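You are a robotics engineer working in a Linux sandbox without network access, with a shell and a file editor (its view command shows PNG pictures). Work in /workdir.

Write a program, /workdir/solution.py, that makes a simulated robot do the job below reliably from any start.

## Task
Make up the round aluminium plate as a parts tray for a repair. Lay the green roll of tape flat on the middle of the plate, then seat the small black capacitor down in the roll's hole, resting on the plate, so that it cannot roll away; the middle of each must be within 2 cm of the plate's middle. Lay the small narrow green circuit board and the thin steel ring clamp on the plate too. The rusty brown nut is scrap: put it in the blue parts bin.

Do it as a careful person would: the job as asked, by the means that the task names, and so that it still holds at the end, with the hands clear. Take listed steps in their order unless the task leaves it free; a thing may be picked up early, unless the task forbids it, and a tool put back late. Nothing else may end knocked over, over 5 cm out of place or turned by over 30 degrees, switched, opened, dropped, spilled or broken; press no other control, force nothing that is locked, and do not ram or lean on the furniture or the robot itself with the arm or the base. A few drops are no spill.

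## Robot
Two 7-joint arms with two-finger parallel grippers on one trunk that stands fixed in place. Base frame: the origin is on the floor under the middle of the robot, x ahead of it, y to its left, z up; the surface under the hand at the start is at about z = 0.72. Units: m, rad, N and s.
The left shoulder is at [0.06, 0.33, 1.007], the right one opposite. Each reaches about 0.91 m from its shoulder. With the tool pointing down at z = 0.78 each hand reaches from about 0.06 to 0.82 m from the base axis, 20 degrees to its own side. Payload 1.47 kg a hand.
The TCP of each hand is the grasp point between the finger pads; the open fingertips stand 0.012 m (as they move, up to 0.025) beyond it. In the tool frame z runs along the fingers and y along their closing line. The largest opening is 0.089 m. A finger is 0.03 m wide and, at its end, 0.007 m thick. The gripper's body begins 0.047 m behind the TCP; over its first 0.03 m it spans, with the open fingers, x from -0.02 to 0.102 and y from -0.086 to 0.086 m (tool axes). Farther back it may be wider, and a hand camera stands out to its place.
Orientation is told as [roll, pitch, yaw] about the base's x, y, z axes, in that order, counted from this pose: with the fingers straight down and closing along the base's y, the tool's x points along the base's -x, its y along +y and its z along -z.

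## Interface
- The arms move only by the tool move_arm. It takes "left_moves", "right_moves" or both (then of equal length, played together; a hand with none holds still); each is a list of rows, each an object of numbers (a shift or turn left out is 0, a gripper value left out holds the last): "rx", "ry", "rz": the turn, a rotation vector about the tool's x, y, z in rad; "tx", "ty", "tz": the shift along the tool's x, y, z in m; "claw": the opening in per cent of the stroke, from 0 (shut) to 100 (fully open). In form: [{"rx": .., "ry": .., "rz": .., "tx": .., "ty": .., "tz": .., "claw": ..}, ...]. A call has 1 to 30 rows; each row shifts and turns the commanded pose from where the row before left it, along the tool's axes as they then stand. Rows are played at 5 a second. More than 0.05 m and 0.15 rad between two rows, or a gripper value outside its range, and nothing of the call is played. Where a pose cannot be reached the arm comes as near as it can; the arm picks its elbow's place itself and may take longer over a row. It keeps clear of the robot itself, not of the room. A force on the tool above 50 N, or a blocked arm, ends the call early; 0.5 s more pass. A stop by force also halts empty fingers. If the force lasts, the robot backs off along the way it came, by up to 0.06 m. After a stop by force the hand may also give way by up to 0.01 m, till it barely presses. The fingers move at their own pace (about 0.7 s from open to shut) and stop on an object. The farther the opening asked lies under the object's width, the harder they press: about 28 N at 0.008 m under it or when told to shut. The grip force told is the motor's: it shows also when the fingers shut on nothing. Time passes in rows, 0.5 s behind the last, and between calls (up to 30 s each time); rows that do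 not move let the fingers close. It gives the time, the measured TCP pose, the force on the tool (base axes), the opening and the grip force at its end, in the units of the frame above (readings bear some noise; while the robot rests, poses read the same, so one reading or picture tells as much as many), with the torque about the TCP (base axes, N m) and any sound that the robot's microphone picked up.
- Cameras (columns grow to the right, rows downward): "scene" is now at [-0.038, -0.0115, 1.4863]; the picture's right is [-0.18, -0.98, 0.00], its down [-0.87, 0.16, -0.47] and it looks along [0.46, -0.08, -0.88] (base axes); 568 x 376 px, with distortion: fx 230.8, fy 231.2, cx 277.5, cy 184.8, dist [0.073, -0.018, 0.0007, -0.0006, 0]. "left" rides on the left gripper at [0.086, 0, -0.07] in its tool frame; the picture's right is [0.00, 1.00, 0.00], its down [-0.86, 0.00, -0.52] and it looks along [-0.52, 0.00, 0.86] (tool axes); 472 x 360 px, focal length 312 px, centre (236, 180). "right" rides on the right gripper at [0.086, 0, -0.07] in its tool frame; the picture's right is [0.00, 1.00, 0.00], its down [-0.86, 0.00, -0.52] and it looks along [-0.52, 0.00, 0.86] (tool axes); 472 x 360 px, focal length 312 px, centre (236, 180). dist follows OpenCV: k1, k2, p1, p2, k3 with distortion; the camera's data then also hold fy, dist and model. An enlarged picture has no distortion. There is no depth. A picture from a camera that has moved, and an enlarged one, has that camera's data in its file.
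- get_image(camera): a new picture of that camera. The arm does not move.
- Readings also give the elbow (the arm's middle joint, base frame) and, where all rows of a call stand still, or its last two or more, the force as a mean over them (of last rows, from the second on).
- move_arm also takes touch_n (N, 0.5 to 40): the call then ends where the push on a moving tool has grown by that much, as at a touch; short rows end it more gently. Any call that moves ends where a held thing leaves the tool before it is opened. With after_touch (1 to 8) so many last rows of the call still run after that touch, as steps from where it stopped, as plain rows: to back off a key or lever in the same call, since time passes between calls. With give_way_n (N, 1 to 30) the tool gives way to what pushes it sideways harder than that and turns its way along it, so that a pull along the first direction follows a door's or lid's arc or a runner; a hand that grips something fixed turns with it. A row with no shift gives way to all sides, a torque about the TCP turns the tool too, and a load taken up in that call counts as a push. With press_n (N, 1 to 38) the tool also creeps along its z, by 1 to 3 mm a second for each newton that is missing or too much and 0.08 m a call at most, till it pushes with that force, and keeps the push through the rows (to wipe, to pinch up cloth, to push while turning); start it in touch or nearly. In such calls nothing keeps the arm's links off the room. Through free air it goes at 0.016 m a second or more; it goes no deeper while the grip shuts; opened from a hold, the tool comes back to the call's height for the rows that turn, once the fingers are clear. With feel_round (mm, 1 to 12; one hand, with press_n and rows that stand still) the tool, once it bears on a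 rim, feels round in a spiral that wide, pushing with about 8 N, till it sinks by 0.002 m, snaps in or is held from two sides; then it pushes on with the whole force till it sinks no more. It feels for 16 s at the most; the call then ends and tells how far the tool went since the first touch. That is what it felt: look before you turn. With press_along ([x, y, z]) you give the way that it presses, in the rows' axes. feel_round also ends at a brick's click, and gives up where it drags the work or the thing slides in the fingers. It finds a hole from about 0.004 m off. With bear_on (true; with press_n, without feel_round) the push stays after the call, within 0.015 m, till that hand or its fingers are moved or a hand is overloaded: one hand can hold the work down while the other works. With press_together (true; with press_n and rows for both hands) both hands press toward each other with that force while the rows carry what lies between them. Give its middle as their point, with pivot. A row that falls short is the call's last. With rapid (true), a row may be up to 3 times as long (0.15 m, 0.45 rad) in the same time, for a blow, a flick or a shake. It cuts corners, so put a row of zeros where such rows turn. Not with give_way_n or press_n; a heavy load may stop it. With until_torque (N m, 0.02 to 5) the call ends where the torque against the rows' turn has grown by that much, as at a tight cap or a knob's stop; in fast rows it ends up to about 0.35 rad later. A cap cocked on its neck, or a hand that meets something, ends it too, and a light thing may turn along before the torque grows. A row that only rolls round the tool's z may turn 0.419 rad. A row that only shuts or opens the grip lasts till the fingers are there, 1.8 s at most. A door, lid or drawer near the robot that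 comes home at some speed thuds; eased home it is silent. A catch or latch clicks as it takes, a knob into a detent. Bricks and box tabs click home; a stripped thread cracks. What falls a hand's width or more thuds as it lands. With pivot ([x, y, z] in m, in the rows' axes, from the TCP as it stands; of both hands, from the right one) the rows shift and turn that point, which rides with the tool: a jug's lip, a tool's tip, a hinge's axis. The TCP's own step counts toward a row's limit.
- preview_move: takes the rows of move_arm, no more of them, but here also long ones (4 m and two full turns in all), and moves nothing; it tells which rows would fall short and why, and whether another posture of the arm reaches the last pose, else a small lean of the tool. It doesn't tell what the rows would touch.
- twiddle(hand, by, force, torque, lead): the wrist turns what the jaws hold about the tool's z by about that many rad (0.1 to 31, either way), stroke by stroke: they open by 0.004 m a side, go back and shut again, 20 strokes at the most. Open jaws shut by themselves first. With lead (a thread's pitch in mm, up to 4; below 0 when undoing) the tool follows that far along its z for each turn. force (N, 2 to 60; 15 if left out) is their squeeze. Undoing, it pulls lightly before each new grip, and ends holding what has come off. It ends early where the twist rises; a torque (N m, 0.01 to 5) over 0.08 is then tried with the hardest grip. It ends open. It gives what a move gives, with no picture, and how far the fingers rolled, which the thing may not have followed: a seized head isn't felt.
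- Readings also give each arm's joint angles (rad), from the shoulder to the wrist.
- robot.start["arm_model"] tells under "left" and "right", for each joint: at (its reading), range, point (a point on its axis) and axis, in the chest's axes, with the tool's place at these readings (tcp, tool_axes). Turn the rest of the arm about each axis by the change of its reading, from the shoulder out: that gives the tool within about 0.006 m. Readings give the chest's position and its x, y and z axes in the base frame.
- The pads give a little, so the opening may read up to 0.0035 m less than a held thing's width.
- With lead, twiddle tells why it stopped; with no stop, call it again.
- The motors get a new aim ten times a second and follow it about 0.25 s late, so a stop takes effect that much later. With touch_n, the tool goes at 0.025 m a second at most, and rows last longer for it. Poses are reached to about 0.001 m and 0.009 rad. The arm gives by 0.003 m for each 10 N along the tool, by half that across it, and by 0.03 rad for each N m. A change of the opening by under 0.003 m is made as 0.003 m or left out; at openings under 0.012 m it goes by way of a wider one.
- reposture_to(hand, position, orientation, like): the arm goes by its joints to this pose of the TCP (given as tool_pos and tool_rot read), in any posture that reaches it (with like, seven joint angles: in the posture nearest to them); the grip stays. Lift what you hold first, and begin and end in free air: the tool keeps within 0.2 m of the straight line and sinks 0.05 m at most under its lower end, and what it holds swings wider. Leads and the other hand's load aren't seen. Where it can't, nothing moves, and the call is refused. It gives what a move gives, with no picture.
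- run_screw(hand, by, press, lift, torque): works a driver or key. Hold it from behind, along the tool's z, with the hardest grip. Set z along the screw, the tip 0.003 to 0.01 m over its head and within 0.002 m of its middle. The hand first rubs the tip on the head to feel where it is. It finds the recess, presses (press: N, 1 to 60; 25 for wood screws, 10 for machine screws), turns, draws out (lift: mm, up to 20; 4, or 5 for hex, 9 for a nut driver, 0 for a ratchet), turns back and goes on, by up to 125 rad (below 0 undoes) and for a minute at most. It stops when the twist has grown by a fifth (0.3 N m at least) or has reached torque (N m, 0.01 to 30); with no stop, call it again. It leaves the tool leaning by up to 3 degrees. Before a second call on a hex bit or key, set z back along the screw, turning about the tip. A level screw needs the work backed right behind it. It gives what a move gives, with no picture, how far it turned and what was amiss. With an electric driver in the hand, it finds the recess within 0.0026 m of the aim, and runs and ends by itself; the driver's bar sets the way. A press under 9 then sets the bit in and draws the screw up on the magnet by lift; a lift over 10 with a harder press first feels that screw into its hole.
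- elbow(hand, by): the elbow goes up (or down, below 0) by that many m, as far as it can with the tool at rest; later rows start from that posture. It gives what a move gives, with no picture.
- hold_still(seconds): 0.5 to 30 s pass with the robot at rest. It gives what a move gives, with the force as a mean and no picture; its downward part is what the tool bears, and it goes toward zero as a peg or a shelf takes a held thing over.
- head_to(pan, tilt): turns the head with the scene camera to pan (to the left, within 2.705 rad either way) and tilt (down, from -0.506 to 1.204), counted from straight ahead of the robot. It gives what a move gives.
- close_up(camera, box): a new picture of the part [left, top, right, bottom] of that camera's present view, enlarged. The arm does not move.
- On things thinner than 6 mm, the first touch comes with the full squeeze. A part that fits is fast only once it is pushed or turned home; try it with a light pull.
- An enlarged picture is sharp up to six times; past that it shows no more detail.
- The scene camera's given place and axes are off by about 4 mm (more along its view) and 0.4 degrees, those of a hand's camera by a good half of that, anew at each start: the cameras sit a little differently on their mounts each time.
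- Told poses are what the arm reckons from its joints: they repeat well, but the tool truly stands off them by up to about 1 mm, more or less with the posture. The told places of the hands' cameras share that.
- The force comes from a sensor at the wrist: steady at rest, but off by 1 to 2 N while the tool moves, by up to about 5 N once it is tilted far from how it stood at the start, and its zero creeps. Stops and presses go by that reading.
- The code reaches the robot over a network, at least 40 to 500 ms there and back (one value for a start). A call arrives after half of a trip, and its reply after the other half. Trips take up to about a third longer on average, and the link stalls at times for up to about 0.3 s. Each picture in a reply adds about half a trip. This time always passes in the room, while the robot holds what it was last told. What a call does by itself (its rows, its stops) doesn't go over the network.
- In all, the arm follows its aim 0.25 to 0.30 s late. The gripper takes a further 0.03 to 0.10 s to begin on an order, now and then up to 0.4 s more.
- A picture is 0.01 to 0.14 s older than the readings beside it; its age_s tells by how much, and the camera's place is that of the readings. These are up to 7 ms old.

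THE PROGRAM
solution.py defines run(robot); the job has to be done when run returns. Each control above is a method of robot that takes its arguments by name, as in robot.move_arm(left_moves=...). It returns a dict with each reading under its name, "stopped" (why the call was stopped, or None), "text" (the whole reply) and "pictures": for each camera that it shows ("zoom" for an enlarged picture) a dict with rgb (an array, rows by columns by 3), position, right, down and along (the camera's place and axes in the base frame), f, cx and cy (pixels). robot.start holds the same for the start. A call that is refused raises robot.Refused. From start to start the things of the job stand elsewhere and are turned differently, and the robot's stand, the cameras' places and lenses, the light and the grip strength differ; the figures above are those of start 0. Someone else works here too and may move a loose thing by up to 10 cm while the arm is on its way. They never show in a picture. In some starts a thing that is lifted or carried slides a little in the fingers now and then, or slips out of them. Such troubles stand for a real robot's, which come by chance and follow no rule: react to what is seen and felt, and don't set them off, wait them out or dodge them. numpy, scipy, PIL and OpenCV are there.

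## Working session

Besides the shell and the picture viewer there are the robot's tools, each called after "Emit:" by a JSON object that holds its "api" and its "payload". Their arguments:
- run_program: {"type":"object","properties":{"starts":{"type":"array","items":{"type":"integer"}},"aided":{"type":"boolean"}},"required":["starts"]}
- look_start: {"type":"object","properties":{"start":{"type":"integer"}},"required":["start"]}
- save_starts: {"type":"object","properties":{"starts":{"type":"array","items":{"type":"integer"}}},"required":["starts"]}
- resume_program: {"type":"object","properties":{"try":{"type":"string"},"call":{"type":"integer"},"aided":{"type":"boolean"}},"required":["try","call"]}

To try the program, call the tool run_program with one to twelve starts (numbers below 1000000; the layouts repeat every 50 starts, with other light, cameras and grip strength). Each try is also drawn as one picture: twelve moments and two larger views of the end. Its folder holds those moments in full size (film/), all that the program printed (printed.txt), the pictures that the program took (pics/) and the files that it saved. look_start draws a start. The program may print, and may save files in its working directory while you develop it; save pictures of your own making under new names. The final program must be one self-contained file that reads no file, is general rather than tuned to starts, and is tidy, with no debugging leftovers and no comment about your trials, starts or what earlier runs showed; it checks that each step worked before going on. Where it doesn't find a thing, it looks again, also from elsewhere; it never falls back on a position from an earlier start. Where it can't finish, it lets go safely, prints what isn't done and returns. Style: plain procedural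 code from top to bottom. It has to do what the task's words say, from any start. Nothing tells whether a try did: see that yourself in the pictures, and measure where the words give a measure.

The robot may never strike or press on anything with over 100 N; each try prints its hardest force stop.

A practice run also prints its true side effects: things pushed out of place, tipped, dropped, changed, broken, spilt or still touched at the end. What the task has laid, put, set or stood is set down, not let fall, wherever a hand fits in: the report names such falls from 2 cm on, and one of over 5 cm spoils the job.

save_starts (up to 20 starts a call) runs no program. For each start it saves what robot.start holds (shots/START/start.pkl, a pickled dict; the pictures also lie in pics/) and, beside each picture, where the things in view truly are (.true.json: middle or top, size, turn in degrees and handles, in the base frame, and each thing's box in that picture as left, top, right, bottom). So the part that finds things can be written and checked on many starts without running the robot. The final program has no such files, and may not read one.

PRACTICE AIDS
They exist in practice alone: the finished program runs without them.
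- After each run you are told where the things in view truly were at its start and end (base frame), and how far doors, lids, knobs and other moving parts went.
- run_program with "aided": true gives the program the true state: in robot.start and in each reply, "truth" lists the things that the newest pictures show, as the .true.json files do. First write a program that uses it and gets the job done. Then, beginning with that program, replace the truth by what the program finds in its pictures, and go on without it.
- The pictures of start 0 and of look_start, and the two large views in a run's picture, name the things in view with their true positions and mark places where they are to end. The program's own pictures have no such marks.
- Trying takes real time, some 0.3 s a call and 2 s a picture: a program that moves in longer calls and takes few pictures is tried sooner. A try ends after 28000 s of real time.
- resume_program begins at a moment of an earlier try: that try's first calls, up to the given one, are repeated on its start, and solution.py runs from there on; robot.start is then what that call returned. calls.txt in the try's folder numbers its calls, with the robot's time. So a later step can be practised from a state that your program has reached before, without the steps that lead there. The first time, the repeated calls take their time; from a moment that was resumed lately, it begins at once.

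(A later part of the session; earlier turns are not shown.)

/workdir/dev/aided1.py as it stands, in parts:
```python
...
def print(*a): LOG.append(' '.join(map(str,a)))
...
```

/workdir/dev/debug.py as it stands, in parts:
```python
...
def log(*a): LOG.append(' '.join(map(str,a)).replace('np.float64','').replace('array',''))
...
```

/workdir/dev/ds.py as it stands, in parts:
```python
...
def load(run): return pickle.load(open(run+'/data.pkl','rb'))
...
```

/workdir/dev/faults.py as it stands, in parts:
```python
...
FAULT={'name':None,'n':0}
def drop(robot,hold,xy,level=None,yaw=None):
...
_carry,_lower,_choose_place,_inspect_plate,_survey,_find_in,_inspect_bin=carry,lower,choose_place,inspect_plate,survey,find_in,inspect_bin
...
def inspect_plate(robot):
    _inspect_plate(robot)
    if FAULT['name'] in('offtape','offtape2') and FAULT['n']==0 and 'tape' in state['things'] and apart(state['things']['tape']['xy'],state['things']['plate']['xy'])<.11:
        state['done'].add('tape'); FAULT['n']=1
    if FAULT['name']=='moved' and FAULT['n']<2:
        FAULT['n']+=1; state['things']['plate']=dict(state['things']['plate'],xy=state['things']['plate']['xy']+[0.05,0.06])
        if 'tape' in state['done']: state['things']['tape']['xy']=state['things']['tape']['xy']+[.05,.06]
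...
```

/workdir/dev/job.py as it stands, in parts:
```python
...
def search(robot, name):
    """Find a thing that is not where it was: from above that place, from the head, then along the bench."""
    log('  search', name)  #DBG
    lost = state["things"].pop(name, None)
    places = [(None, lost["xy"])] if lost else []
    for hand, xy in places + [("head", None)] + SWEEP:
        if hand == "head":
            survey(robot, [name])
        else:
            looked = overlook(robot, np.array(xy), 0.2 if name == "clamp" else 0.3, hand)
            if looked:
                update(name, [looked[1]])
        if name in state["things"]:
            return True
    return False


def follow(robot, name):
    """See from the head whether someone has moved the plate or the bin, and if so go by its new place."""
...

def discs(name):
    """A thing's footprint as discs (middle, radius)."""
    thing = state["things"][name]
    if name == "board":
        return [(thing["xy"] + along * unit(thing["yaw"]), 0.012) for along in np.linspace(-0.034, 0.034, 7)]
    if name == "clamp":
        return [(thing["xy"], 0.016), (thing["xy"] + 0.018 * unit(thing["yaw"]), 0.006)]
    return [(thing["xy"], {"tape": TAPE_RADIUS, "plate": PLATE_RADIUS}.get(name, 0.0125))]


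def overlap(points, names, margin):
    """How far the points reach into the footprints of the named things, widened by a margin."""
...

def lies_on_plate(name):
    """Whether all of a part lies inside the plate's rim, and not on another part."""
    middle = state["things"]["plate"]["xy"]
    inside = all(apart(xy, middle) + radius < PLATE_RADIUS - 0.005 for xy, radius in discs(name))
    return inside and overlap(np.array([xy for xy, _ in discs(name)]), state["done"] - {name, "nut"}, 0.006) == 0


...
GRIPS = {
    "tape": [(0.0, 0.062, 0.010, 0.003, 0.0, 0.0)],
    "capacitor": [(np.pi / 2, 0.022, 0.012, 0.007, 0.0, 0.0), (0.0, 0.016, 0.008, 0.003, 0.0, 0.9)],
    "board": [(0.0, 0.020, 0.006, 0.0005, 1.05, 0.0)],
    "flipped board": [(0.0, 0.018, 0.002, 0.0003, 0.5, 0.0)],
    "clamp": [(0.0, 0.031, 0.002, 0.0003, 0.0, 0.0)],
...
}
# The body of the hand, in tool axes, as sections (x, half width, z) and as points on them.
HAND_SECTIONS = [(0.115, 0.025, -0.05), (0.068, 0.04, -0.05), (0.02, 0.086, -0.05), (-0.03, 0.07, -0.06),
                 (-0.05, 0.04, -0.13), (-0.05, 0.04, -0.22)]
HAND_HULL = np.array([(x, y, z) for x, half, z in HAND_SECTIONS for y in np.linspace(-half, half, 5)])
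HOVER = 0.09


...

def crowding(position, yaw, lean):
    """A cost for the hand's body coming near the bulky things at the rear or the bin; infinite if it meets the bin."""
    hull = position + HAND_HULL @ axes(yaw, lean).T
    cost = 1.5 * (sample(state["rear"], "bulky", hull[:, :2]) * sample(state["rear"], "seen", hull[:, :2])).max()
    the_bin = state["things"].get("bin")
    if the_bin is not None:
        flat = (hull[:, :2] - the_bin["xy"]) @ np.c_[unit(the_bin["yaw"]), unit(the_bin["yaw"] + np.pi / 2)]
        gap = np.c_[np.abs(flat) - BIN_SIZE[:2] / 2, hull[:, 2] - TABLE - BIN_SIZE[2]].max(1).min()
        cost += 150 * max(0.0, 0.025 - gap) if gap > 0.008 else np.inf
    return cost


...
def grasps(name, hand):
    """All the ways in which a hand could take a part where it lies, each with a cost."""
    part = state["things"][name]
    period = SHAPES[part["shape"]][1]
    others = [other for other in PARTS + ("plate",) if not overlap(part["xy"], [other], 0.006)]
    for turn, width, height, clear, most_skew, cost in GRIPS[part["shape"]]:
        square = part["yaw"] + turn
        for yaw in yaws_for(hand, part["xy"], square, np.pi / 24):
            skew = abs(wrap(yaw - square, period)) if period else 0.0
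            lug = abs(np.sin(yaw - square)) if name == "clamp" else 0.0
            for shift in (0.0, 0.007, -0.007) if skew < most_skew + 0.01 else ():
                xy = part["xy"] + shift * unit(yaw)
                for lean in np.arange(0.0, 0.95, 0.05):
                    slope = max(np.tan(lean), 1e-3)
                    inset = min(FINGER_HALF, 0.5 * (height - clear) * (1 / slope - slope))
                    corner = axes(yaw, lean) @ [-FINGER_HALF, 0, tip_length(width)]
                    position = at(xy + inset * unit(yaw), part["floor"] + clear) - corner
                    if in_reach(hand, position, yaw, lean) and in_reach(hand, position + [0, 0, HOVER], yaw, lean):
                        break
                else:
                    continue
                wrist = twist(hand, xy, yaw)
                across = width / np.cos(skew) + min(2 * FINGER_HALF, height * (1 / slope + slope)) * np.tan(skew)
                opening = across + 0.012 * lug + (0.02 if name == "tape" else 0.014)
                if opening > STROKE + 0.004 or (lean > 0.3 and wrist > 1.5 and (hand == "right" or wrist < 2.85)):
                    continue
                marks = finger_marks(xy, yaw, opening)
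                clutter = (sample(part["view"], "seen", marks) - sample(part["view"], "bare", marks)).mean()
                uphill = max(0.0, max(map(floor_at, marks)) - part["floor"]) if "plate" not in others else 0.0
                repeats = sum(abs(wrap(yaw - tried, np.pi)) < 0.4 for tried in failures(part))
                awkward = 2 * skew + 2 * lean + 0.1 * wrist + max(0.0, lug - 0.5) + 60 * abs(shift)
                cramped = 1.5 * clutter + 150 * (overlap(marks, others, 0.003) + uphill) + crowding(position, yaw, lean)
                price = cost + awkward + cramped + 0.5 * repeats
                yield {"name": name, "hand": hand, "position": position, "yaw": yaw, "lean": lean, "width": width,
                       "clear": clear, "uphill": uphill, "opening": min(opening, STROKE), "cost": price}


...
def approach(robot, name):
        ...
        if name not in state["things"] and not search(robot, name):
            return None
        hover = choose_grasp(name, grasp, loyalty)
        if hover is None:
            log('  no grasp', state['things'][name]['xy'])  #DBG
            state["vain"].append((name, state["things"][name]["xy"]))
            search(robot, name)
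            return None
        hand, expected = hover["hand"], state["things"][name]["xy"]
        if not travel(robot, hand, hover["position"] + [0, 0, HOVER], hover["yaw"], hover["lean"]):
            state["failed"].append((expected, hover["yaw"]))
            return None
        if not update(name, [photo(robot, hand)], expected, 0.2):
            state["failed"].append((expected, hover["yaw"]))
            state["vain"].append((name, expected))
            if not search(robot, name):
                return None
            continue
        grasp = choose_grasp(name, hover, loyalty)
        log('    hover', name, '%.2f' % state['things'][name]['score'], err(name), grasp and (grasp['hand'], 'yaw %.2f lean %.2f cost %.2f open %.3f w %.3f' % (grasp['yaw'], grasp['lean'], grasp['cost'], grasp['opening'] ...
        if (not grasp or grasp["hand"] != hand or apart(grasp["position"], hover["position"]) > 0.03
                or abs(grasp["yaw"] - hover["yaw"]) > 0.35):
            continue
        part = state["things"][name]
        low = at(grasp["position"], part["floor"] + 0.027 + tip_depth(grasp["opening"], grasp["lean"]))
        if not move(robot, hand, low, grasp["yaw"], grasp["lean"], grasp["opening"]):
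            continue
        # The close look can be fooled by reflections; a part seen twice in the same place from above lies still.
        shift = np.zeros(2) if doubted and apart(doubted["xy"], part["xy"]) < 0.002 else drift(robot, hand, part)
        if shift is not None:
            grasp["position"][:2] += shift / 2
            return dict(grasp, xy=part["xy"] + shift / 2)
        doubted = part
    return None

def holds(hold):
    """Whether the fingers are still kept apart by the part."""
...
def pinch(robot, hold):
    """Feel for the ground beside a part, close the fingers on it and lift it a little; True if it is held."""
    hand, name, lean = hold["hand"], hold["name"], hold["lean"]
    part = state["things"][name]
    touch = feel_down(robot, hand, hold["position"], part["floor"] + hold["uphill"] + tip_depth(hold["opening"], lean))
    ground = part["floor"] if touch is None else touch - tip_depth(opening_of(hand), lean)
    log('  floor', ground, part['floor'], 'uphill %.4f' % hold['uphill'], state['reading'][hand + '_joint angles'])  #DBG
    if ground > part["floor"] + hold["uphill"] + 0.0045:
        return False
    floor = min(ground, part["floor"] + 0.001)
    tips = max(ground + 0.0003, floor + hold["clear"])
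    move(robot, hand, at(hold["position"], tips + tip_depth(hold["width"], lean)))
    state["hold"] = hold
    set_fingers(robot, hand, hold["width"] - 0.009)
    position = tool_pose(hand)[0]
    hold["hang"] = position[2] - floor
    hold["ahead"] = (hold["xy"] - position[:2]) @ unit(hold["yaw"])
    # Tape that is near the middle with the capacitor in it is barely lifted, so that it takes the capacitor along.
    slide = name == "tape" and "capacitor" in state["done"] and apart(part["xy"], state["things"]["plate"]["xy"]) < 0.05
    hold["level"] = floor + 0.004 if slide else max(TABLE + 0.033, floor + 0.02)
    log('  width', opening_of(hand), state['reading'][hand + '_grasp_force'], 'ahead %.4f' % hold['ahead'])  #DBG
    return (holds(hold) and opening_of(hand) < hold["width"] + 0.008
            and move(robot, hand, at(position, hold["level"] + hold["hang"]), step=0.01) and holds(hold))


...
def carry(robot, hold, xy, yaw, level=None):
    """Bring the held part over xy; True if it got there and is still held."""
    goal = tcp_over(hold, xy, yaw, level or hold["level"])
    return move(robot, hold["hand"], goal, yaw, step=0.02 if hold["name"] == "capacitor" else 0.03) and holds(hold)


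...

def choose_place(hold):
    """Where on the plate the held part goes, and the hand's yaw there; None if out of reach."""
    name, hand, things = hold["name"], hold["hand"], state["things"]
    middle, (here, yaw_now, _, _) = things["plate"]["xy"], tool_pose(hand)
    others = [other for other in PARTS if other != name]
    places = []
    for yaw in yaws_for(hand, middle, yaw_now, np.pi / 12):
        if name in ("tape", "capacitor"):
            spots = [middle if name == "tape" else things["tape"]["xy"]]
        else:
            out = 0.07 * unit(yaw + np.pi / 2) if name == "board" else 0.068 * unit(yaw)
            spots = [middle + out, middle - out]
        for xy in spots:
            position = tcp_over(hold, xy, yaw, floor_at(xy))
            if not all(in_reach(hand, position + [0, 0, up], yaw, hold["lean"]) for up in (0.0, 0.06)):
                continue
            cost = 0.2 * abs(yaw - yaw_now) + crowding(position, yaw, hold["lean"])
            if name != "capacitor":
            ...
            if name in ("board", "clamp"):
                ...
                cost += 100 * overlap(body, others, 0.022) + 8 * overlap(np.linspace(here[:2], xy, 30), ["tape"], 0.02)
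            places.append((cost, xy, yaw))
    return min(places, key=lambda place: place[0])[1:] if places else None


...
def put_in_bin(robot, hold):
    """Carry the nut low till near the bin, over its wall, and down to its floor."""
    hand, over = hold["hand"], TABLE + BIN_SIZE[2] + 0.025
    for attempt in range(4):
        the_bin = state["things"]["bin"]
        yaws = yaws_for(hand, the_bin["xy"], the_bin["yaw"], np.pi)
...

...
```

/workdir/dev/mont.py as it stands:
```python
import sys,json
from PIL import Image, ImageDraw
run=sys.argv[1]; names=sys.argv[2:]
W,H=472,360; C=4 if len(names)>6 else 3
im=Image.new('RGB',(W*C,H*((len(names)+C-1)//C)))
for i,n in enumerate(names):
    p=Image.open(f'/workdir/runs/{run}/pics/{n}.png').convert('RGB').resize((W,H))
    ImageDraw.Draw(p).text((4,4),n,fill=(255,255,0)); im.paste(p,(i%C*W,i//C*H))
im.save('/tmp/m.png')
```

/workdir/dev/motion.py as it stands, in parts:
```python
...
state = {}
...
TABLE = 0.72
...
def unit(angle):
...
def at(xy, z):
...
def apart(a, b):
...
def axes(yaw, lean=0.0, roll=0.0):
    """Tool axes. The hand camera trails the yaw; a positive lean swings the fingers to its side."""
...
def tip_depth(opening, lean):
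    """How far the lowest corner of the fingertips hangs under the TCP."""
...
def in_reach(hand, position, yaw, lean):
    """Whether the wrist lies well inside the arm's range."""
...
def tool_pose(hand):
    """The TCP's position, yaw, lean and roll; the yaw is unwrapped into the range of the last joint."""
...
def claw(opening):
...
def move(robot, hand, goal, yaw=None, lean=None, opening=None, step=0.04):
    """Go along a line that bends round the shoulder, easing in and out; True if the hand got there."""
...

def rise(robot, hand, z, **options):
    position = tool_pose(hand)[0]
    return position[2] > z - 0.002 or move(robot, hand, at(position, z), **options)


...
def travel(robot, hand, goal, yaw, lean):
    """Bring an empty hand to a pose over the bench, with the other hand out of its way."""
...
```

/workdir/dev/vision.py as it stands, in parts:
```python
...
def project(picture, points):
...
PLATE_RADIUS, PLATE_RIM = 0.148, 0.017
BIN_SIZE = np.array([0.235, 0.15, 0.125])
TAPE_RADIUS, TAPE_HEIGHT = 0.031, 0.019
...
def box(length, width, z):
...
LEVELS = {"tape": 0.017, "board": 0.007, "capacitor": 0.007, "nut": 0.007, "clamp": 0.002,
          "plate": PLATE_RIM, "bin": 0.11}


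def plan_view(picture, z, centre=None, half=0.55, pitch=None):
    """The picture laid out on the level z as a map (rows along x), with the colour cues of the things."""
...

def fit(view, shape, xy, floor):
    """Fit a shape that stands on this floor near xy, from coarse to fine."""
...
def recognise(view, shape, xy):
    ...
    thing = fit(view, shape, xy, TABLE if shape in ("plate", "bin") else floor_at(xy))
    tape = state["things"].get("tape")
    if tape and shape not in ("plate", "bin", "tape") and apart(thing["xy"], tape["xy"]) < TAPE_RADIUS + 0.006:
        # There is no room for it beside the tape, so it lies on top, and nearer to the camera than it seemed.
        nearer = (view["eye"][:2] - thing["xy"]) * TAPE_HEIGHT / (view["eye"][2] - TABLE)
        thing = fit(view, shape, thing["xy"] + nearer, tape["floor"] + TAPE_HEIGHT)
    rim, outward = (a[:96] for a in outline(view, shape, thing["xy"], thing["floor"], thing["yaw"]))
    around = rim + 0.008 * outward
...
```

View /tmp/m.png

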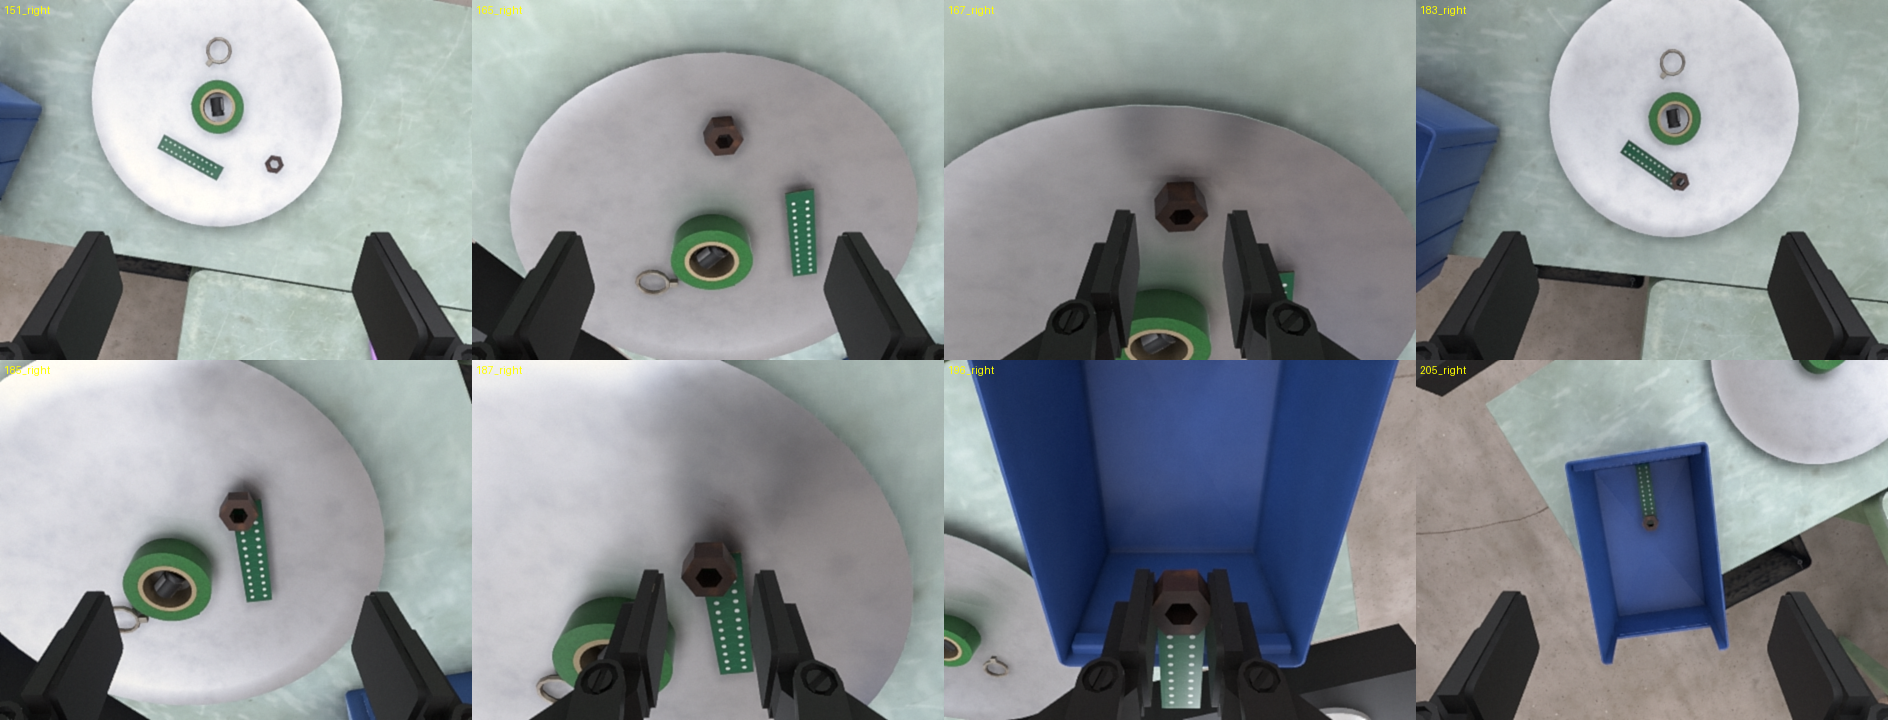

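```bash
cd /workdir
python3 dev/mont.py 035_start97 135_right 137_right 120_right && python3 - <<'E'
import json,glob
for t in json.load(open(sorted(glob.glob('/workdir/shots/0/pics/*scene*.true.json'))[0])):
    if t['name'] in('salvage bin','rusty nut','steel neck clamp','green circuit board'): print(t)
E
sed -n 133,200p dev/vision.py; sed -n 70,100p dev/faults.py
```

```text
def plan_view(picture, z, centre=None, half=0.55, pitch=None):
    """The picture laid out on the level z as a map (rows along x), with the colour cues of the things."""
    eye, (height, width) = picture["position"], picture["rgb"].shape[:2]
    corners = np.array([[0, 0], [width, 0], [0, height], [width, height], [width / 2, height / 2]])
    rays = (picture["along"] + np.outer(corners[:, 0] - picture["cx"], picture["right"]) / picture["f"]
            + np.outer(corners[:, 1] - picture["cy"], picture["down"]) / picture["f"])
    ground = eye[:2] + rays[:, :2] * ((z - eye[2]) / np.minimum(rays[:, 2], -0.2))[:, None]
    centre = ground[4] if centre is None else centre
    low = np.clip(ground.min(0), centre - half, centre - 0.03)
    high = np.clip(ground.max(0), centre + 0.03, centre + half)
    pixel = np.linalg.norm(at(centre, z) - eye) / picture["f"]
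    pitch = pitch or float(np.clip(pixel, 0.0004, 0.001))
    xs, ys = np.meshgrid(np.arange(low[0], high[0], pitch), np.arange(low[1], high[1], pitch), indexing="ij")
    uv = project(picture, np.stack([xs, ys, np.full_like(xs, z)], -1))
    seen = (uv > 1).all(-1) & (uv < [width - 1, height - 1]).all(-1) & (pixels(picture["clear"], uv) > 0.5)
    smooth = cv2.GaussianBlur(picture["rgb"].astype(np.float32), (0, 0), max(0.7, 0.5 * pitch / pixel))
    red, green, blue = cv2.split(np.log(pixels(smooth, uv) + 6))
    light, warm, pink = (red + green + blue) / 3, red - blue, (red + blue) / 2 - green
    pale = seen & (np.abs(warm + 0.08) < 0.2) & (np.abs(pink + 0.02) < 0.11)
    pale = pale if pale.sum() > 100 else np.ones_like(seen)
    bright = np.percentile(light[pale], 80)
    pale = pale & (light >= bright - 0.45)
    warm = warm - np.percentile(warm[pale], 20) - 0.02
    glare = np.maximum(green, blue) > np.log(256)
    bare = seen & (glare | (light > bright - 0.65) & (np.abs(warm - 0.01) < 0.11) & (np.abs(pink + 0.02) < 0.11))
    tint = pink - np.percentile(pink[pale], 20)
    cues = {"seen": seen, "bare": bare, "warm": warm,
            "dark": np.clip(bright - light - 0.25, 0, 0.7) / 0.7,
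            "green": np.clip(-pink - 0.07, 0, 0.3) / 0.3,
            "greenish": np.clip(-tint - 0.015, 0, 0.12) / 0.12,
            "steel": np.clip(warm, -0.05, 0.2) / 0.2,
            "blue": np.clip(blue - green - 0.2, 0, 0.2) / 0.2,
            "metal": np.maximum(np.clip(tint - 0.01, 0, 0.05) / 0.05, glare) * bare}
    if "tape" in state["things"]:
        # The tape's dark green must not merge with a dark part that lies against it or on it.
        x, y = state["things"]["tape"]["xy"]
        cues["dark"] *= 1 - cues["green"] * (np.hypot(xs - x, ys - y) < 2 * TAPE_RADIUS)
    cues["rust"] = cues["dark"] * np.clip(warm + 0.05, 0, 0.2) / 0.2
    return {"eye": eye, "z": z, "origin": low, "pitch": pitch, **{k: v.astype(np.float32) for k, v in cues.items()}}


def sample(view, cue, points):
    """A cue at points of the map, given as an array of shape (..., n, 2)."""
    cells = ((points - view["origin"]) / view["pitch"]).astype(np.float32).reshape(-1, points.shape[-2], 2)
    border = cv2.BORDER_CONSTANT if cue in ("seen", "bare") else cv2.BORDER_REPLICATE
    values = cv2.remap(view[cue], np.ascontiguousarray(cells[..., ::-1]), None, cv2.INTER_LINEAR, borderMode=border)
    return values.reshape(points.shape[:-1])


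def on_map(view, points):
    """Where points in space appear on the map."""
    eye = view["eye"]
    return eye[:2] + (points[:, :2] - eye[:2]) * ((eye[2] - view["z"]) / (eye[2] - points[:, 2:]))


def outline(view, shape, xy, floor, yaw):
    """Evenly spaced points of a shape's outlines on the map, and their normals away from the cue."""
    turn = np.array([[np.cos(yaw), np.sin(yaw), 0], [-np.sin(yaw), np.cos(yaw), 0], [0, 0, 1]])
    points, normals = [], []
    for corners, sense in SHAPES[shape][2]:
        flat = on_map(view, corners @ turn + at(xy, floor))
        hull = flat[cv2.convexHull((1000 * (flat - xy)).astype(np.float32), returnPoints=False)[:, 0]]
        sides = np.roll(hull, -1, 0) - hull
        lengths = np.linalg.norm(sides, axis=1)
        ends = np.cumsum(lengths)
        along = (np.arange(96) + 0.5) / 96 * ends[-1]
    if FAULT['name']=='blindhead':
        for n in names: state['things'].pop(n,None)
def find_in(picture,name,centre=None,half=0.55):
    if FAULT['name']=='giveup' and name in('clamp','capacitor'): return []
    return _find_in(picture,name,centre,half)
_run2=run
def run(robot):
    key=min(FAULTS,key=lambda k:np.linalg.norm(np.subtract(k,list(robot.start['left_tool_pos'])+list(robot.start['right_tool_pos']))))
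    FAULT.update(name=FAULTS[key],n=0); log('FAULT',FAULT['name'])
    _run2(robot)Traceback (most recent call last):
  File "<stdin>", line 3, in <module>
TypeError: string indices must be integers, not 'str'
```

View /tmp/m.png

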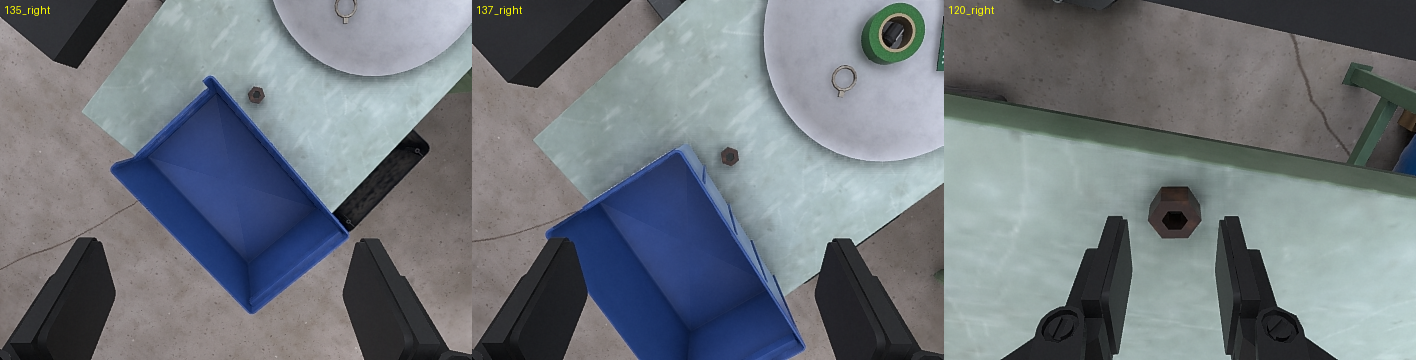

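```bash
cd /workdir && python3 - <<'E'
import json,glob,numpy as np,cv2
J=json.load(open(sorted(glob.glob('/workdir/shots/0/pics/*scene*.true.json'))[0]))
T=J if isinstance(J,list) else [v for v in J.values() if isinstance(v,list)][0]
for t in T:
    if t['name'] in('salvage bin','rusty nut','steel neck clamp','green circuit board'): print({k:t[k] for k in t if k in('name','size','centre','turn')})
exec(open('dev/motion.py').read()); exec(open('dev/vision.py').read())
ims=[]
for run,n,c,yaw in (('035_start97','137_right',(0.452,-0.434),-7),('035_start97','157_right',(0.452,-0.434),-7),('035_start92','183_right',(0.499,-0.291),159)):
    j=json.load(open(f'runs/{run}/pics/{n}.json')); p={k:np.array(j[k]) for k in('position','right','down','along','f','cx','cy')}
    im=cv2.resize(cv2.imread(f'runs/{run}/pics/{n}.png'),None,fx=3,fy=3,interpolation=cv2.INTER_CUBIC)
    a=np.radians(yaw); R=np.array([[np.cos(a),np.sin(a),0],[-np.sin(a),np.cos(a),0],[0,0,1]])
    for b,col in((box(*BIN_SIZE),(0,255,255)),(box(0.2,0.125,0),(0,0,255)),(box(0.235,0.15,0),(0,255,0))):
        uv=3*project(p,b@R+at(c,TABLE))
        cv2.polylines(im,[uv[[0,1,3,2]].round().astype(np.int32)],True,col,1)
    ims.append(im)
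cv2.imwrite('/tmp/m.png',np.hstack([ims[0][380:1080,150:1050],ims[2][100:800,0:420]]))
E
```

```text
{'name': 'green circuit board', 'centre': [0.491, 0.189, 0.723], 'size': [0.085, 0.02, 0.007]}
{'name': 'steel neck clamp', 'centre': [0.649, 0.029, 0.722], 'size': [0.038, 0.031, 0.005]}
{'name': 'rusty nut', 'centre': [0.476, 0.372, 0.726], 'size': [0.024, 0.021, 0.012]}
{'name': 'salvage bin', 'centre': [0.488, -0.319, 0.782], 'size': [0.15, 0.235, 0.125]}
```

View /tmp/m.png

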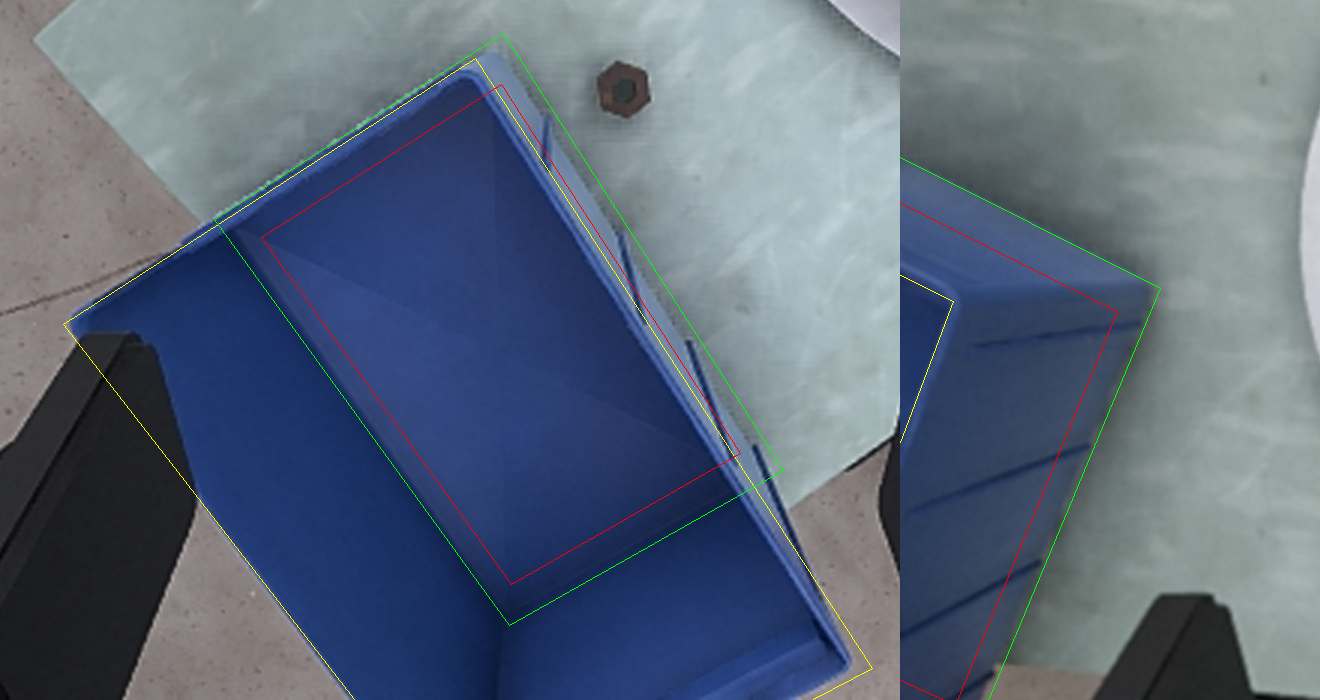

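```bash
cd /workdir && python3 - <<'E'
import glob,re,numpy as np
d=[]
for f in glob.glob('runs/0[23]*/log.txt'):
    for l in open(f):
        m=re.match(r'\s+floor (\S+) (\S+) uphill',l)
        if m: d.append((float(m.group(1))-float(m.group(2)),f))
v=np.array([x for x,_ in d])*1000; print(len(v),np.percentile(v,[0,.5,2,50,98,100]).round(1)); print(sorted(d)[:4])

def sub(path,old,new):
    s=open(path).read(); assert s.count(old)==1,(path,old,s.count(old)); open(path,'w').write(s.replace(old,new))
M,V,J='dev/motion.py','dev/vision.py','dev/job.py'
sub(M,'''def rise(robot, hand, z, **options):
    position = tool_pose(hand)[0]
    return position[2] > z - 0.002 or move(robot, hand, at(position, z), **options)
''','''def above(position, yaw, lean, height):
    """The point this much higher. A hand that leans away from a wall also draws back from it."""
    return position + height * at(min(0.0, np.tan(lean)) * unit(yaw), 1.0)


def rise(robot, hand, z, **options):
    position, yaw, lean, _ = tool_pose(hand)
    return position[2] > z - 0.002 or move(robot, hand, above(position, yaw, lean, z - position[2]), **options)
''')
# footprints move to the vision part
s=open(J).read(); a=s.index('def discs(name):'); b=s.index('def lies_on_plate(name):'); block=s[a:b]; open(J,'w').write(s[:a]+s[b:])
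sub(V,'def fit(view, shape, xy, floor):',block+'def fit(view, shape, xy, floor):')
sub(V,'''    tape = state["things"].get("tape")
    if tape and shape not in ("plate", "bin", "tape") and apart(thing["xy"], tape["xy"]) < TAPE_RADIUS + 0.006:
        # There is no room for it beside the tape, so it lies on top, and nearer to the camera than it seemed.
        nearer = (view["eye"][:2] - thing["xy"]) * TAPE_HEIGHT / (view["eye"][2] - TABLE)
        thing = fit(view, shape, thing["xy"] + nearer, tape["floor"] + TAPE_HEIGHT)
''','''    perches = PERCHES if shape.endswith("nut") else () if shape in ("plate", "bin", "tape") else ["tape"]
    perch = next((other for other in perches if overlap(thing["xy"], [other], 0.006)), None)
    if perch:
        # There is no room for it beside that part, so it lies on top, and nearer to the camera than it seemed.
        nearer = (view["eye"][:2] - thing["xy"]) * PERCHES[perch] / (view["eye"][2] - TABLE)
        thing = fit(view, shape, thing["xy"] + nearer, state["things"][perch]["floor"] + PERCHES[perch])
''')
sub(V,'''          "plate": PLATE_RIM, "bin": 0.11}
''','''          "plate": PLATE_RIM, "bin": 0.11}
# The parts on which a dropped one may come to lie, and their heights.
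PERCHES = {"tape": TAPE_HEIGHT, "board": 0.0066, "clamp": 0.005}
''')
sub(J,'''# The body of the hand, in tool axes, as sections (x, half width, z) and as points on them.
HAND_SECTIONS = [(0.115, 0.025, -0.05), (0.068, 0.04, -0.05), (0.02, 0.086, -0.05), (-0.03, 0.07, -0.06),
                 (-0.05, 0.04, -0.13), (-0.05, 0.04, -0.22)]
HAND_HULL = np.array([(x, y, z) for x, half, z in HAND_SECTIONS for y in np.linspace(-half, half, 5)])
HOVER = 0.09
''','''# The hand, in tool axes, as sections (x, half width, z) and as points on them.
HAND_SECTIONS = [(0.115, 0.025, -0.05), (0.068, 0.04, -0.05), (0.02, 0.086, -0.05), (-0.03, 0.07, -0.06),
                 (-0.04, 0.05, -0.095), (-0.05, 0.04, -0.13), (-0.05, 0.04, -0.22), (-0.008, 0.02, 0.025)]
HAND_HULL = np.array([(x, y, z) for x, half, z in HAND_SECTIONS for y in np.linspace(-half, half, 5)])
HOVER = 0.09
WALL_LEAN = -0.3
''')
sub(J,'''def crowding(position, yaw, lean):''','''def bin_gap(points):
    """How near points in space come to the box that the bin fills."""
    the_bin = state["things"].get("bin")
    if the_bin is None:
        return np.inf
    flat = (points[:, :2] - the_bin["xy"]) @ np.c_[unit(the_bin["yaw"]), unit(the_bin["yaw"] + np.pi / 2)]
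    return np.c_[np.abs(flat) - BIN_SIZE[:2] / 2, points[:, 2] - TABLE - BIN_SIZE[2]].max(1).min()


def crowding(position, yaw, lean):''')
sub(J,'''    the_bin = state["things"].get("bin")
    if the_bin is not None:
        flat = (hull[:, :2] - the_bin["xy"]) @ np.c_[unit(the_bin["yaw"]), unit(the_bin["yaw"] + np.pi / 2)]
        gap = np.c_[np.abs(flat) - BIN_SIZE[:2] / 2, hull[:, 2] - TABLE - BIN_SIZE[2]].max(1).min()
        cost += 150 * max(0.0, 0.025 - gap) if gap > 0.008 else np.inf
    return cost
''','''    gap = bin_gap(hull)
    return cost + 150 * max(0.0, 0.025 - gap) if gap > 0.008 else np.inf
''')
sub(J,'''    for turn, width, height, clear, most_skew, cost in GRIPS[part["shape"]]:
''','''    # A nut that has fallen beside the bin is taken however it is turned, the hand leaning away from the wall.
    by_wall = name == "nut" and bin_gap(at(part["xy"], TABLE)[None]) < 0.08
    for turn, width, height, clear, most_skew, cost in GRIPS[part["shape"]]:
''')
sub(J,'if skew < most_skew + 0.01 else ():','if by_wall or skew < most_skew + 0.01 else ():')
sub(J,'for lean in np.arange(0.0, 0.95, 0.05):','for lean in np.arange(WALL_LEAN if by_wall else 0.0, 0.95, 0.05):')
sub(J,'''if in_reach(hand, position, yaw, lean) and in_reach(hand, position + [0, 0, HOVER], yaw, lean):''',
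 '''if all(in_reach(hand, above(position, yaw, lean, up), yaw, lean) for up in (0.0, HOVER)):''')
sub(J,'awkward = 2 * skew + 2 * lean +','awkward = 2 * skew + 2 * abs(lean) +')
sub(J,'''        hand, expected = hover["hand"], state["things"][name]["xy"]
        if not travel(robot, hand, hover["position"] + [0, 0, HOVER], hover["yaw"], hover["lean"]):
''','''        hand, expected = hover["hand"], state["things"][name]["xy"]
        high = above(hover["position"], hover["yaw"], hover["lean"], HOVER)
        if not travel(robot, hand, high, hover["yaw"], hover["lean"]):
''')
sub(J,'''        low = at(grasp["position"], part["floor"] + 0.027 + tip_depth(grasp["opening"], grasp["lean"]))
        if not move(robot, hand, low, grasp["yaw"], grasp["lean"], grasp["opening"]):
''','''        down = at(grasp["position"], part["floor"] + tip_depth(grasp["opening"], grasp["lean"]))
        low = above(down, grasp["yaw"], grasp["lean"], 0.027)
        if not move(robot, hand, low, grasp["yaw"], grasp["lean"], grasp["opening"]):
''')
sub(J,'''        return False
    floor = min(ground, part["floor"] + 0.001)
''','''        return False
    # Fingers that have sunk past what the part lies on come back up, so as not to take both.
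    floor = part["floor"] if ground < part["floor"] - 0.0035 else min(ground, part["floor"] + 0.001)
''')
sub(J,'''and move(robot, hand, at(position, hold["level"] + hold["hang"]), step=0.01) and holds(hold))''',
 '''and rise(robot, hand, hold["level"] + hold["hang"], step=0.01) and holds(hold))''')
sub(J,'''    return move(robot, hold["hand"], goal, yaw, step=0.02 if hold["name"] == "capacitor" else 0.03) and holds(hold)
''','''    step = 0.02 if hold["name"] == "capacitor" else 0.03
    return move(robot, hold["hand"], goal, yaw, hold["lean"], step=step) and holds(hold)
''')
sub(J,'''    hand, over = hold["hand"], TABLE + BIN_SIZE[2] + 0.025
''','''    hand, over = hold["hand"], TABLE + BIN_SIZE[2] + 0.025
    hold["lean"] = max(0.0, hold["lean"])
''')
sub(J,'''            places.append((cost, xy, yaw))
''','''            if name == "clamp" and "board" in state["done"] and "bin" in things:
                # Board and clamp go on one side of the tape, which leaves the nut a free way to the bin.
                across = unit(np.arctan2(*(things["bin"]["xy"] - middle)[::-1]) + np.pi / 2)
                cost += 15 * max(0.0, -np.sign((things["board"]["xy"] - middle) @ across) * (xy - middle) @ across)
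            places.append((cost, xy, yaw))
''')
# fault: in-flight drops of the nut
sub('dev/faults.py','''def choose_place(hold):''','''_carry1,_play=carry,play
def carry(robot,hold,xy,yaw,level=None):
    f=FAULT['name']
    if hold['name']=='nut' and level and f.startswith('fly') and FAULT['n']<3:
        rng=FAULT.setdefault('rng',np.random.default_rng(int(f[3:]))); FAULT['fly']=rng.uniform(-0.035,0.03)
        _carry(robot,hold,xy,yaw,level); robot.hold_still(seconds=0.5); FAULT['n']+=1
        state['reading'][hold['hand']+'_gripper_width']=0.0
        return False
    if hold['name']=='nut' and hold['hand']=='right' and f.startswith('on') and FAULT['n']<3:
        rng=FAULT.setdefault('rng',np.random.default_rng(int(f[2:]))); T=state['things']
        if FAULT['n']==1: spot=T['clamp']['xy']+rng.uniform(-.01,.01,2)
        else: spot=T['board']['xy']+rng.uniform(-.042,.042)*unit(T['board']['yaw'])+rng.uniform(-.012,.012)*unit(T['board']['yaw']+np.pi/2)
        drop(robot,hold,spot,hold['level'],yaw); state['reading'][hold['hand']+'_gripper_width']=0.0
        return False
    return _carry1(robot,hold,xy,yaw,level)
def play(robot,hand,rows,**options):
    if FAULT.get('fly') is not None:
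        g=FAULT.pop('fly'); p,yaw,lean,roll=tool_pose(hand); F=axes(yaw,lean,roll)
        for k,r in enumerate(rows):
            p=p+F@[r['tx'],r['ty'],r['tz']]; F=F@Rotation.from_rotvec([r['rx'],r['ry'],r['rz']]).as_matrix()
            if bin_gap(at(p,TABLE)[None])<g: break
        rows=[dict(r) for r in rows[:k+2]]; rows[k]['claw']=claw(0.032); log('  ## fly row',k,'gap %.3f'%g)
    return _play(robot,hand,rows,**options)
def choose_place(hold):''')
sub('dev/faults.py','''    _inspect_plate(robot)
''','''    _inspect_plate(robot)
    if FAULT['name'].startswith('fly'): state['done']|={'tape','capacitor','board','clamp'}
''')
sub(J,'''        log('    hover', name,''','''        log('    hover', name, state['things'][name]['shape'][:3], 'gap %.3f z %.4f bare %.2f' % (bin_gap(at(state['things'][name]['xy'], TABLE)[None]), state['things'][name]['floor'], state['things'][name]['bare']),''')
E
python3 build.py 0=fly1 1=fly2 3=fly3 5=fly4 7=fly5 8=fly6 11=fly7 15=fly8
```

```text
510 [-3.5 -1.5 -1.   0.2  8.5 19.5]
[(-0.003473586268079809, 'runs/023_start5/log.txt'), (-0.0019266666666666321, 'runs/022_start57/log.txt'), (-0.0016866666666666141, 'runs/022_start57/log.txt'), (-0.0013533333333333175, 'runs/022_start58/log.txt')]
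1333 lines
```

Emit:
{"api": "run_program", "payload": {"starts": [0,1,3,5,7,8,11,15], "aided": true}}

```text
start 0: the program ran to its end; ended at 265 s after 121 calls; force stops 0; side effects: rusty nut was dropped, not set down; rusty nut was let fall 14 cm into its place; picture: runs/036_start0/film.png
truly, at the start (base frame, m): insulating tape middle [0.279, 0.39, 0.729], turned -156.0 degrees; aluminium plate middle [0.41, -0.02, 0.729], turned -90.0 degrees; small black capacitor middle [0.613, 0.186, 0.728], turned -14.0 degrees; green circuit board middle [0.491, 0.189, 0.723], turned -68.0 degrees; steel neck clamp middle [0.649, 0.029, 0.722], turned 67.0 degrees; rusty nut middle [0.476, 0.372, 0.726], turned -18.0 degrees; salvage bin middle [0.488, -0.319, 0.782], turned 177.0 degrees
truly, at the end (base frame, m): insulating tape middle [0.279, 0.39, 0.729], turned -156.0 degrees; aluminium plate middle [0.416, -0.03, 0.729], turned -96.0 degrees; small black capacitor middle [0.613, 0.186, 0.728], turned -14.0 degrees; green circuit board middle [0.491, 0.189, 0.723], turned -68.0 degrees; rusty nut middle [0.455, -0.298, 0.73], turned -126.0 degrees; salvage bin middle [0.488, -0.319, 0.783], turned 177.0 degrees
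truly, parts that move: pliers handle turns from 0 (shut) to 32 (open) degrees: 0.1 at the start, 0.1 to 0.1 on the way, 0.1 at the end

start 1: the program ran to its end; ended at 135 s after 81 calls; force stops 0; side effects: rusty nut was dropped, not set down; rusty nut was let fall 13 cm into its place; picture: runs/036_start1/film.png
truly, at the start (base frame, m): insulating tape middle [0.274, 0.247, 0.729], turned -19.0 degrees; aluminium plate middle [0.41, -0.02, 0.729], turned -90.0 degrees; small black capacitor middle [0.513, 0.211, 0.728], turned 66.0 degrees; green circuit board middle [0.617, 0.024, 0.723], turned -151.0 degrees; steel neck clamp middle [0.587, 0.173, 0.722], turned -22.0 degrees; rusty nut middle [0.419, 0.381, 0.726], turned 27.0 degrees; salvage bin middle [0.388, -0.331, 0.782], turned -106.0 degrees
truly, at the end (base frame, m): insulating tape middle [0.274, 0.247, 0.729], turned -19.0 degrees; aluminium plate middle [0.41, -0.02, 0.729], turned -90.0 degrees; small black capacitor middle [0.513, 0.211, 0.728], turned 66.0 degrees; green circuit board middle [0.617, 0.024, 0.723], turned -151.0 degrees; steel neck clamp middle [0.587, 0.173, 0.722], turned -22.0 degrees; rusty nut middle [0.454, -0.293, 0.73], turned -13.0 degrees; salvage bin middle [0.389, -0.331, 0.783], turned -106.0 degrees

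start 3: the program ran to its end; ended at 125 s after 58 calls; force stops 0; side effects: rusty nut was dropped, not set down; rusty nut was let fall 13 cm into its place; picture: runs/036_start3/film.png
truly, at the start (base frame, m): insulating tape middle [0.451, 0.237, 0.729], turned 92.0 degrees; aluminium plate middle [0.48, -0.064, 0.729], turned 86.0 degrees; small black capacitor middle [0.298, 0.159, 0.728], turned 27.0 degrees; green circuit board middle [0.766, 0.049, 0.723], turned -69.0 degrees; steel neck clamp middle [0.569, 0.22, 0.722], turned -103.0 degrees; rusty nut middle [0.423, 0.373, 0.726], turned 88.0 degrees; salvage bin middle [0.43, -0.398, 0.782], turned -165.0 degrees
truly, at the end (base frame, m): insulating tape middle [0.451, 0.237, 0.729], turned 92.0 degrees; aluminium plate middle [0.48, -0.064, 0.729], turned 86.0 degrees; small black capacitor middle [0.298, 0.159, 0.728], turned 27.0 degrees; green circuit board middle [0.766, 0.049, 0.723], turned -69.0 degrees; rusty nut middle [0.448, -0.365, 0.73], turned -16.0 degrees; salvage bin middle [0.43, -0.398, 0.783], turned -165.0 degrees

start 5: the program ran to its end; ended at 113 s after 57 calls; force stops 0; side effects: rusty nut was dropped, not set down; rusty nut was let fall 13 cm into its place; picture: runs/036_start5/film.png
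truly, at the start (base frame, m): insulating tape middle [0.313, 0.293, 0.729], turned 29.0 degrees; aluminium plate middle [0.336, -0.078, 0.729], turned -6.0 degrees; small black capacitor middle [0.418, 0.331, 0.728], turned 160.0 degrees; green circuit board middle [0.687, 0.091, 0.723], turned -32.0 degrees; steel neck clamp middle [0.402, 0.181, 0.722], turned -29.0 degrees; rusty nut middle [0.426, 0.127, 0.726], turned 110.0 degrees; salvage bin middle [0.527, -0.396, 0.782], turned 6.0 degrees; television front frame middle [0.717, 0.449, 0.884], turned -71.0 degrees; purple toothbrush middle [0.727, 0.225, 0.728], turned 24.0 degrees
truly, at the end (base frame, m): insulating tape middle [0.313, 0.293, 0.729], turned 29.0 degrees; aluminium plate middle [0.336, -0.078, 0.729], turned -6.0 degrees; small black capacitor middle [0.418, 0.331, 0.728], turned 160.0 degrees; green circuit board middle [0.687, 0.091, 0.723], turned -32.0 degrees; steel neck clamp middle [0.402, 0.181, 0.722], turned -29.0 degrees; rusty nut middle [0.529, -0.457, 0.734], turned -24.0 degrees; salvage bin middle [0.526, -0.396, 0.783], turned 6.0 degrees

start 7: the program ran to its end; ended at 1084 s after 652 calls; force stops 0; side effects: rusty nut was dropped, not set down; rusty nut was let fall 15 cm into its place; picture: runs/036_start7/film.png
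truly, at the start (base frame, m): insulating tape middle [0.316, 0.352, 0.729], turned 33.0 degrees; aluminium plate middle [0.46, 0.03, 0.729], turned -90.0 degrees; small black capacitor middle [0.594, 0.35, 0.728], turned -67.0 degrees; green circuit board middle [0.691, 0.234, 0.723], turned 28.0 degrees; steel neck clamp middle [0.443, 0.336, 0.722], turned 141.0 degrees; rusty nut middle [0.404, 0.456, 0.726], turned 178.0 degrees; salvage bin middle [0.558, -0.28, 0.782], turned 92.0 degrees
truly, at the end (base frame, m): insulating tape middle [0.316, 0.352, 0.729], turned 33.0 degrees; aluminium plate middle [0.46, 0.03, 0.729], turned -90.0 degrees; small black capacitor middle [0.594, 0.35, 0.728], turned -67.0 degrees; green circuit board middle [0.691, 0.234, 0.723], turned 28.0 degrees; steel neck clamp middle [0.443, 0.336, 0.722], turned 141.0 degrees; rusty nut middle [0.506, -0.117, 0.726], turned 22.0 degrees; salvage bin middle [0.558, -0.281, 0.783], turned 92.0 degrees
truly, parts that move: pliers handle turns from 0 (shut) to 32 (open) degrees: 0.1 at the start, 0.1 to 0.1 on the way, 0.1 at the end; television channel up key slides from 0 (shut) to 2 (open) mm: -0 at the start, -0 to -0 on the way, -0 at the end
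Not done: the nut is not in the bin

start 8: the program ran to its end; ended at 823 s after 351 calls; force stops 0; side effects: none; picture: runs/036_start8/film.png
truly, at the start (base frame, m): insulating tape middle [0.349, 0.233, 0.729], turned -10.0 degrees; aluminium plate middle [0.41, -0.07, 0.729], turned -90.0 degrees; small black capacitor middle [0.487, 0.277, 0.728], turned 32.0 degrees; green circuit board middle [0.735, 0.034, 0.723], turned -54.0 degrees; steel neck clamp middle [0.567, 0.182, 0.722], turned -5.0 degrees; rusty nut middle [0.311, 0.312, 0.726], turned 63.0 degrees; salvage bin middle [0.344, -0.334, 0.782], turned 77.0 degrees
truly, at the end (base frame, m): insulating tape middle [0.349, 0.233, 0.729], turned -10.0 degrees; aluminium plate middle [0.41, -0.07, 0.729], turned -90.0 degrees; small black capacitor middle [0.487, 0.277, 0.728], turned 32.0 degrees; green circuit board middle [0.735, 0.034, 0.723], turned -54.0 degrees; rusty nut middle [0.381, 0.303, 0.726], turned 58.0 degrees; salvage bin middle [0.344, -0.334, 0.782], turned 77.0 degrees
Not done: the nut is not in the bin

start 11: the program ran to its end; ended at 589 s after 342 calls; force stops 0; side effects: metal plate was pushed out of place; rusty nut was dropped, not set down; rusty nut was let fall 14 cm into its place; picture: runs/036_start11/film.png
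truly, at the start (base frame, m): insulating tape middle [0.438, 0.379, 0.729], turned 49.0 degrees; aluminium plate middle [0.432, 0.03, 0.729], turned -91.0 degrees; small black capacitor middle [0.298, 0.374, 0.728], turned 151.0 degrees; green circuit board middle [0.791, 0.037, 0.723], turned -6.0 degrees; steel neck clamp middle [0.653, 0.24, 0.722], turned 131.0 degrees; rusty nut middle [0.539, 0.326, 0.726], turned 159.0 degrees; salvage bin middle [0.466, -0.233, 0.782], turned -87.0 degrees; television front frame middle [0.717, 0.549, 0.884], turned -71.0 degrees; purple toothbrush middle [0.727, 0.325, 0.728], turned 24.0 degrees
truly, at the end (base frame, m): insulating tape middle [0.438, 0.379, 0.729], turned 49.0 degrees; aluminium plate middle [0.38, 0.018, 0.729], turned -91.0 degrees; small black capacitor middle [0.298, 0.374, 0.728], turned 151.0 degrees; green circuit board middle [0.791, 0.037, 0.723], turned -6.0 degrees; steel neck clamp middle [0.653, 0.24, 0.722], turned 131.0 degrees; salvage bin middle [0.466, -0.233, 0.783], turned -87.0 degrees
truly, parts that move: television volume down key slides from 0 (shut) to 2 (open) mm: -0 at the start, -0 to -0 on the way, -0 at the end; pliers handle turns from 0 (shut) to 32 (open) degrees: 0.1 at the start, 0.1 to 0.1 on the way, 0.1 at the end; television channel up key slides from 0 (shut) to 2 (open) mm: -0 at the start, -0 to -0 on the way, -0 at the end; television channel down key slides from 0 (shut) to 2 (open) mm: -0 at the start, -0 to -0 on the way, -0 at the end; television volume up key slides from 0 (shut) to 2 (open) mm: -0 at the start, -0 to -0 on the way, -0 at the end; television menu key slides from 0 (shut) to 2 (open) mm: -0 at the start, -0 to -0 on the way, -0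 at the end
Not done: the nut is not in the bin

start 15: the program ran to its end; ended at 99 s after 56 calls; force stops 0; side effects: rusty nut was dropped, not set down; rusty nut was let fall 13 cm into its place; picture: runs/036_start15/film.png
truly, at the start (base frame, m): insulating tape middle [0.252, 0.257, 0.729], turned 122.0 degrees; aluminium plate middle [0.41, -0.02, 0.729], turned -90.0 degrees; small black capacitor middle [0.327, 0.286, 0.728], turned 179.0 degrees; green circuit board middle [0.693, 0.036, 0.723], turned -136.0 degrees; steel neck clamp middle [0.471, 0.23, 0.722], turned -115.0 degrees; rusty nut middle [0.446, 0.323, 0.726], turned -51.0 degrees; salvage bin middle [0.329, -0.34, 0.782], turned -6.0 degrees
truly, at the end (base frame, m):
```

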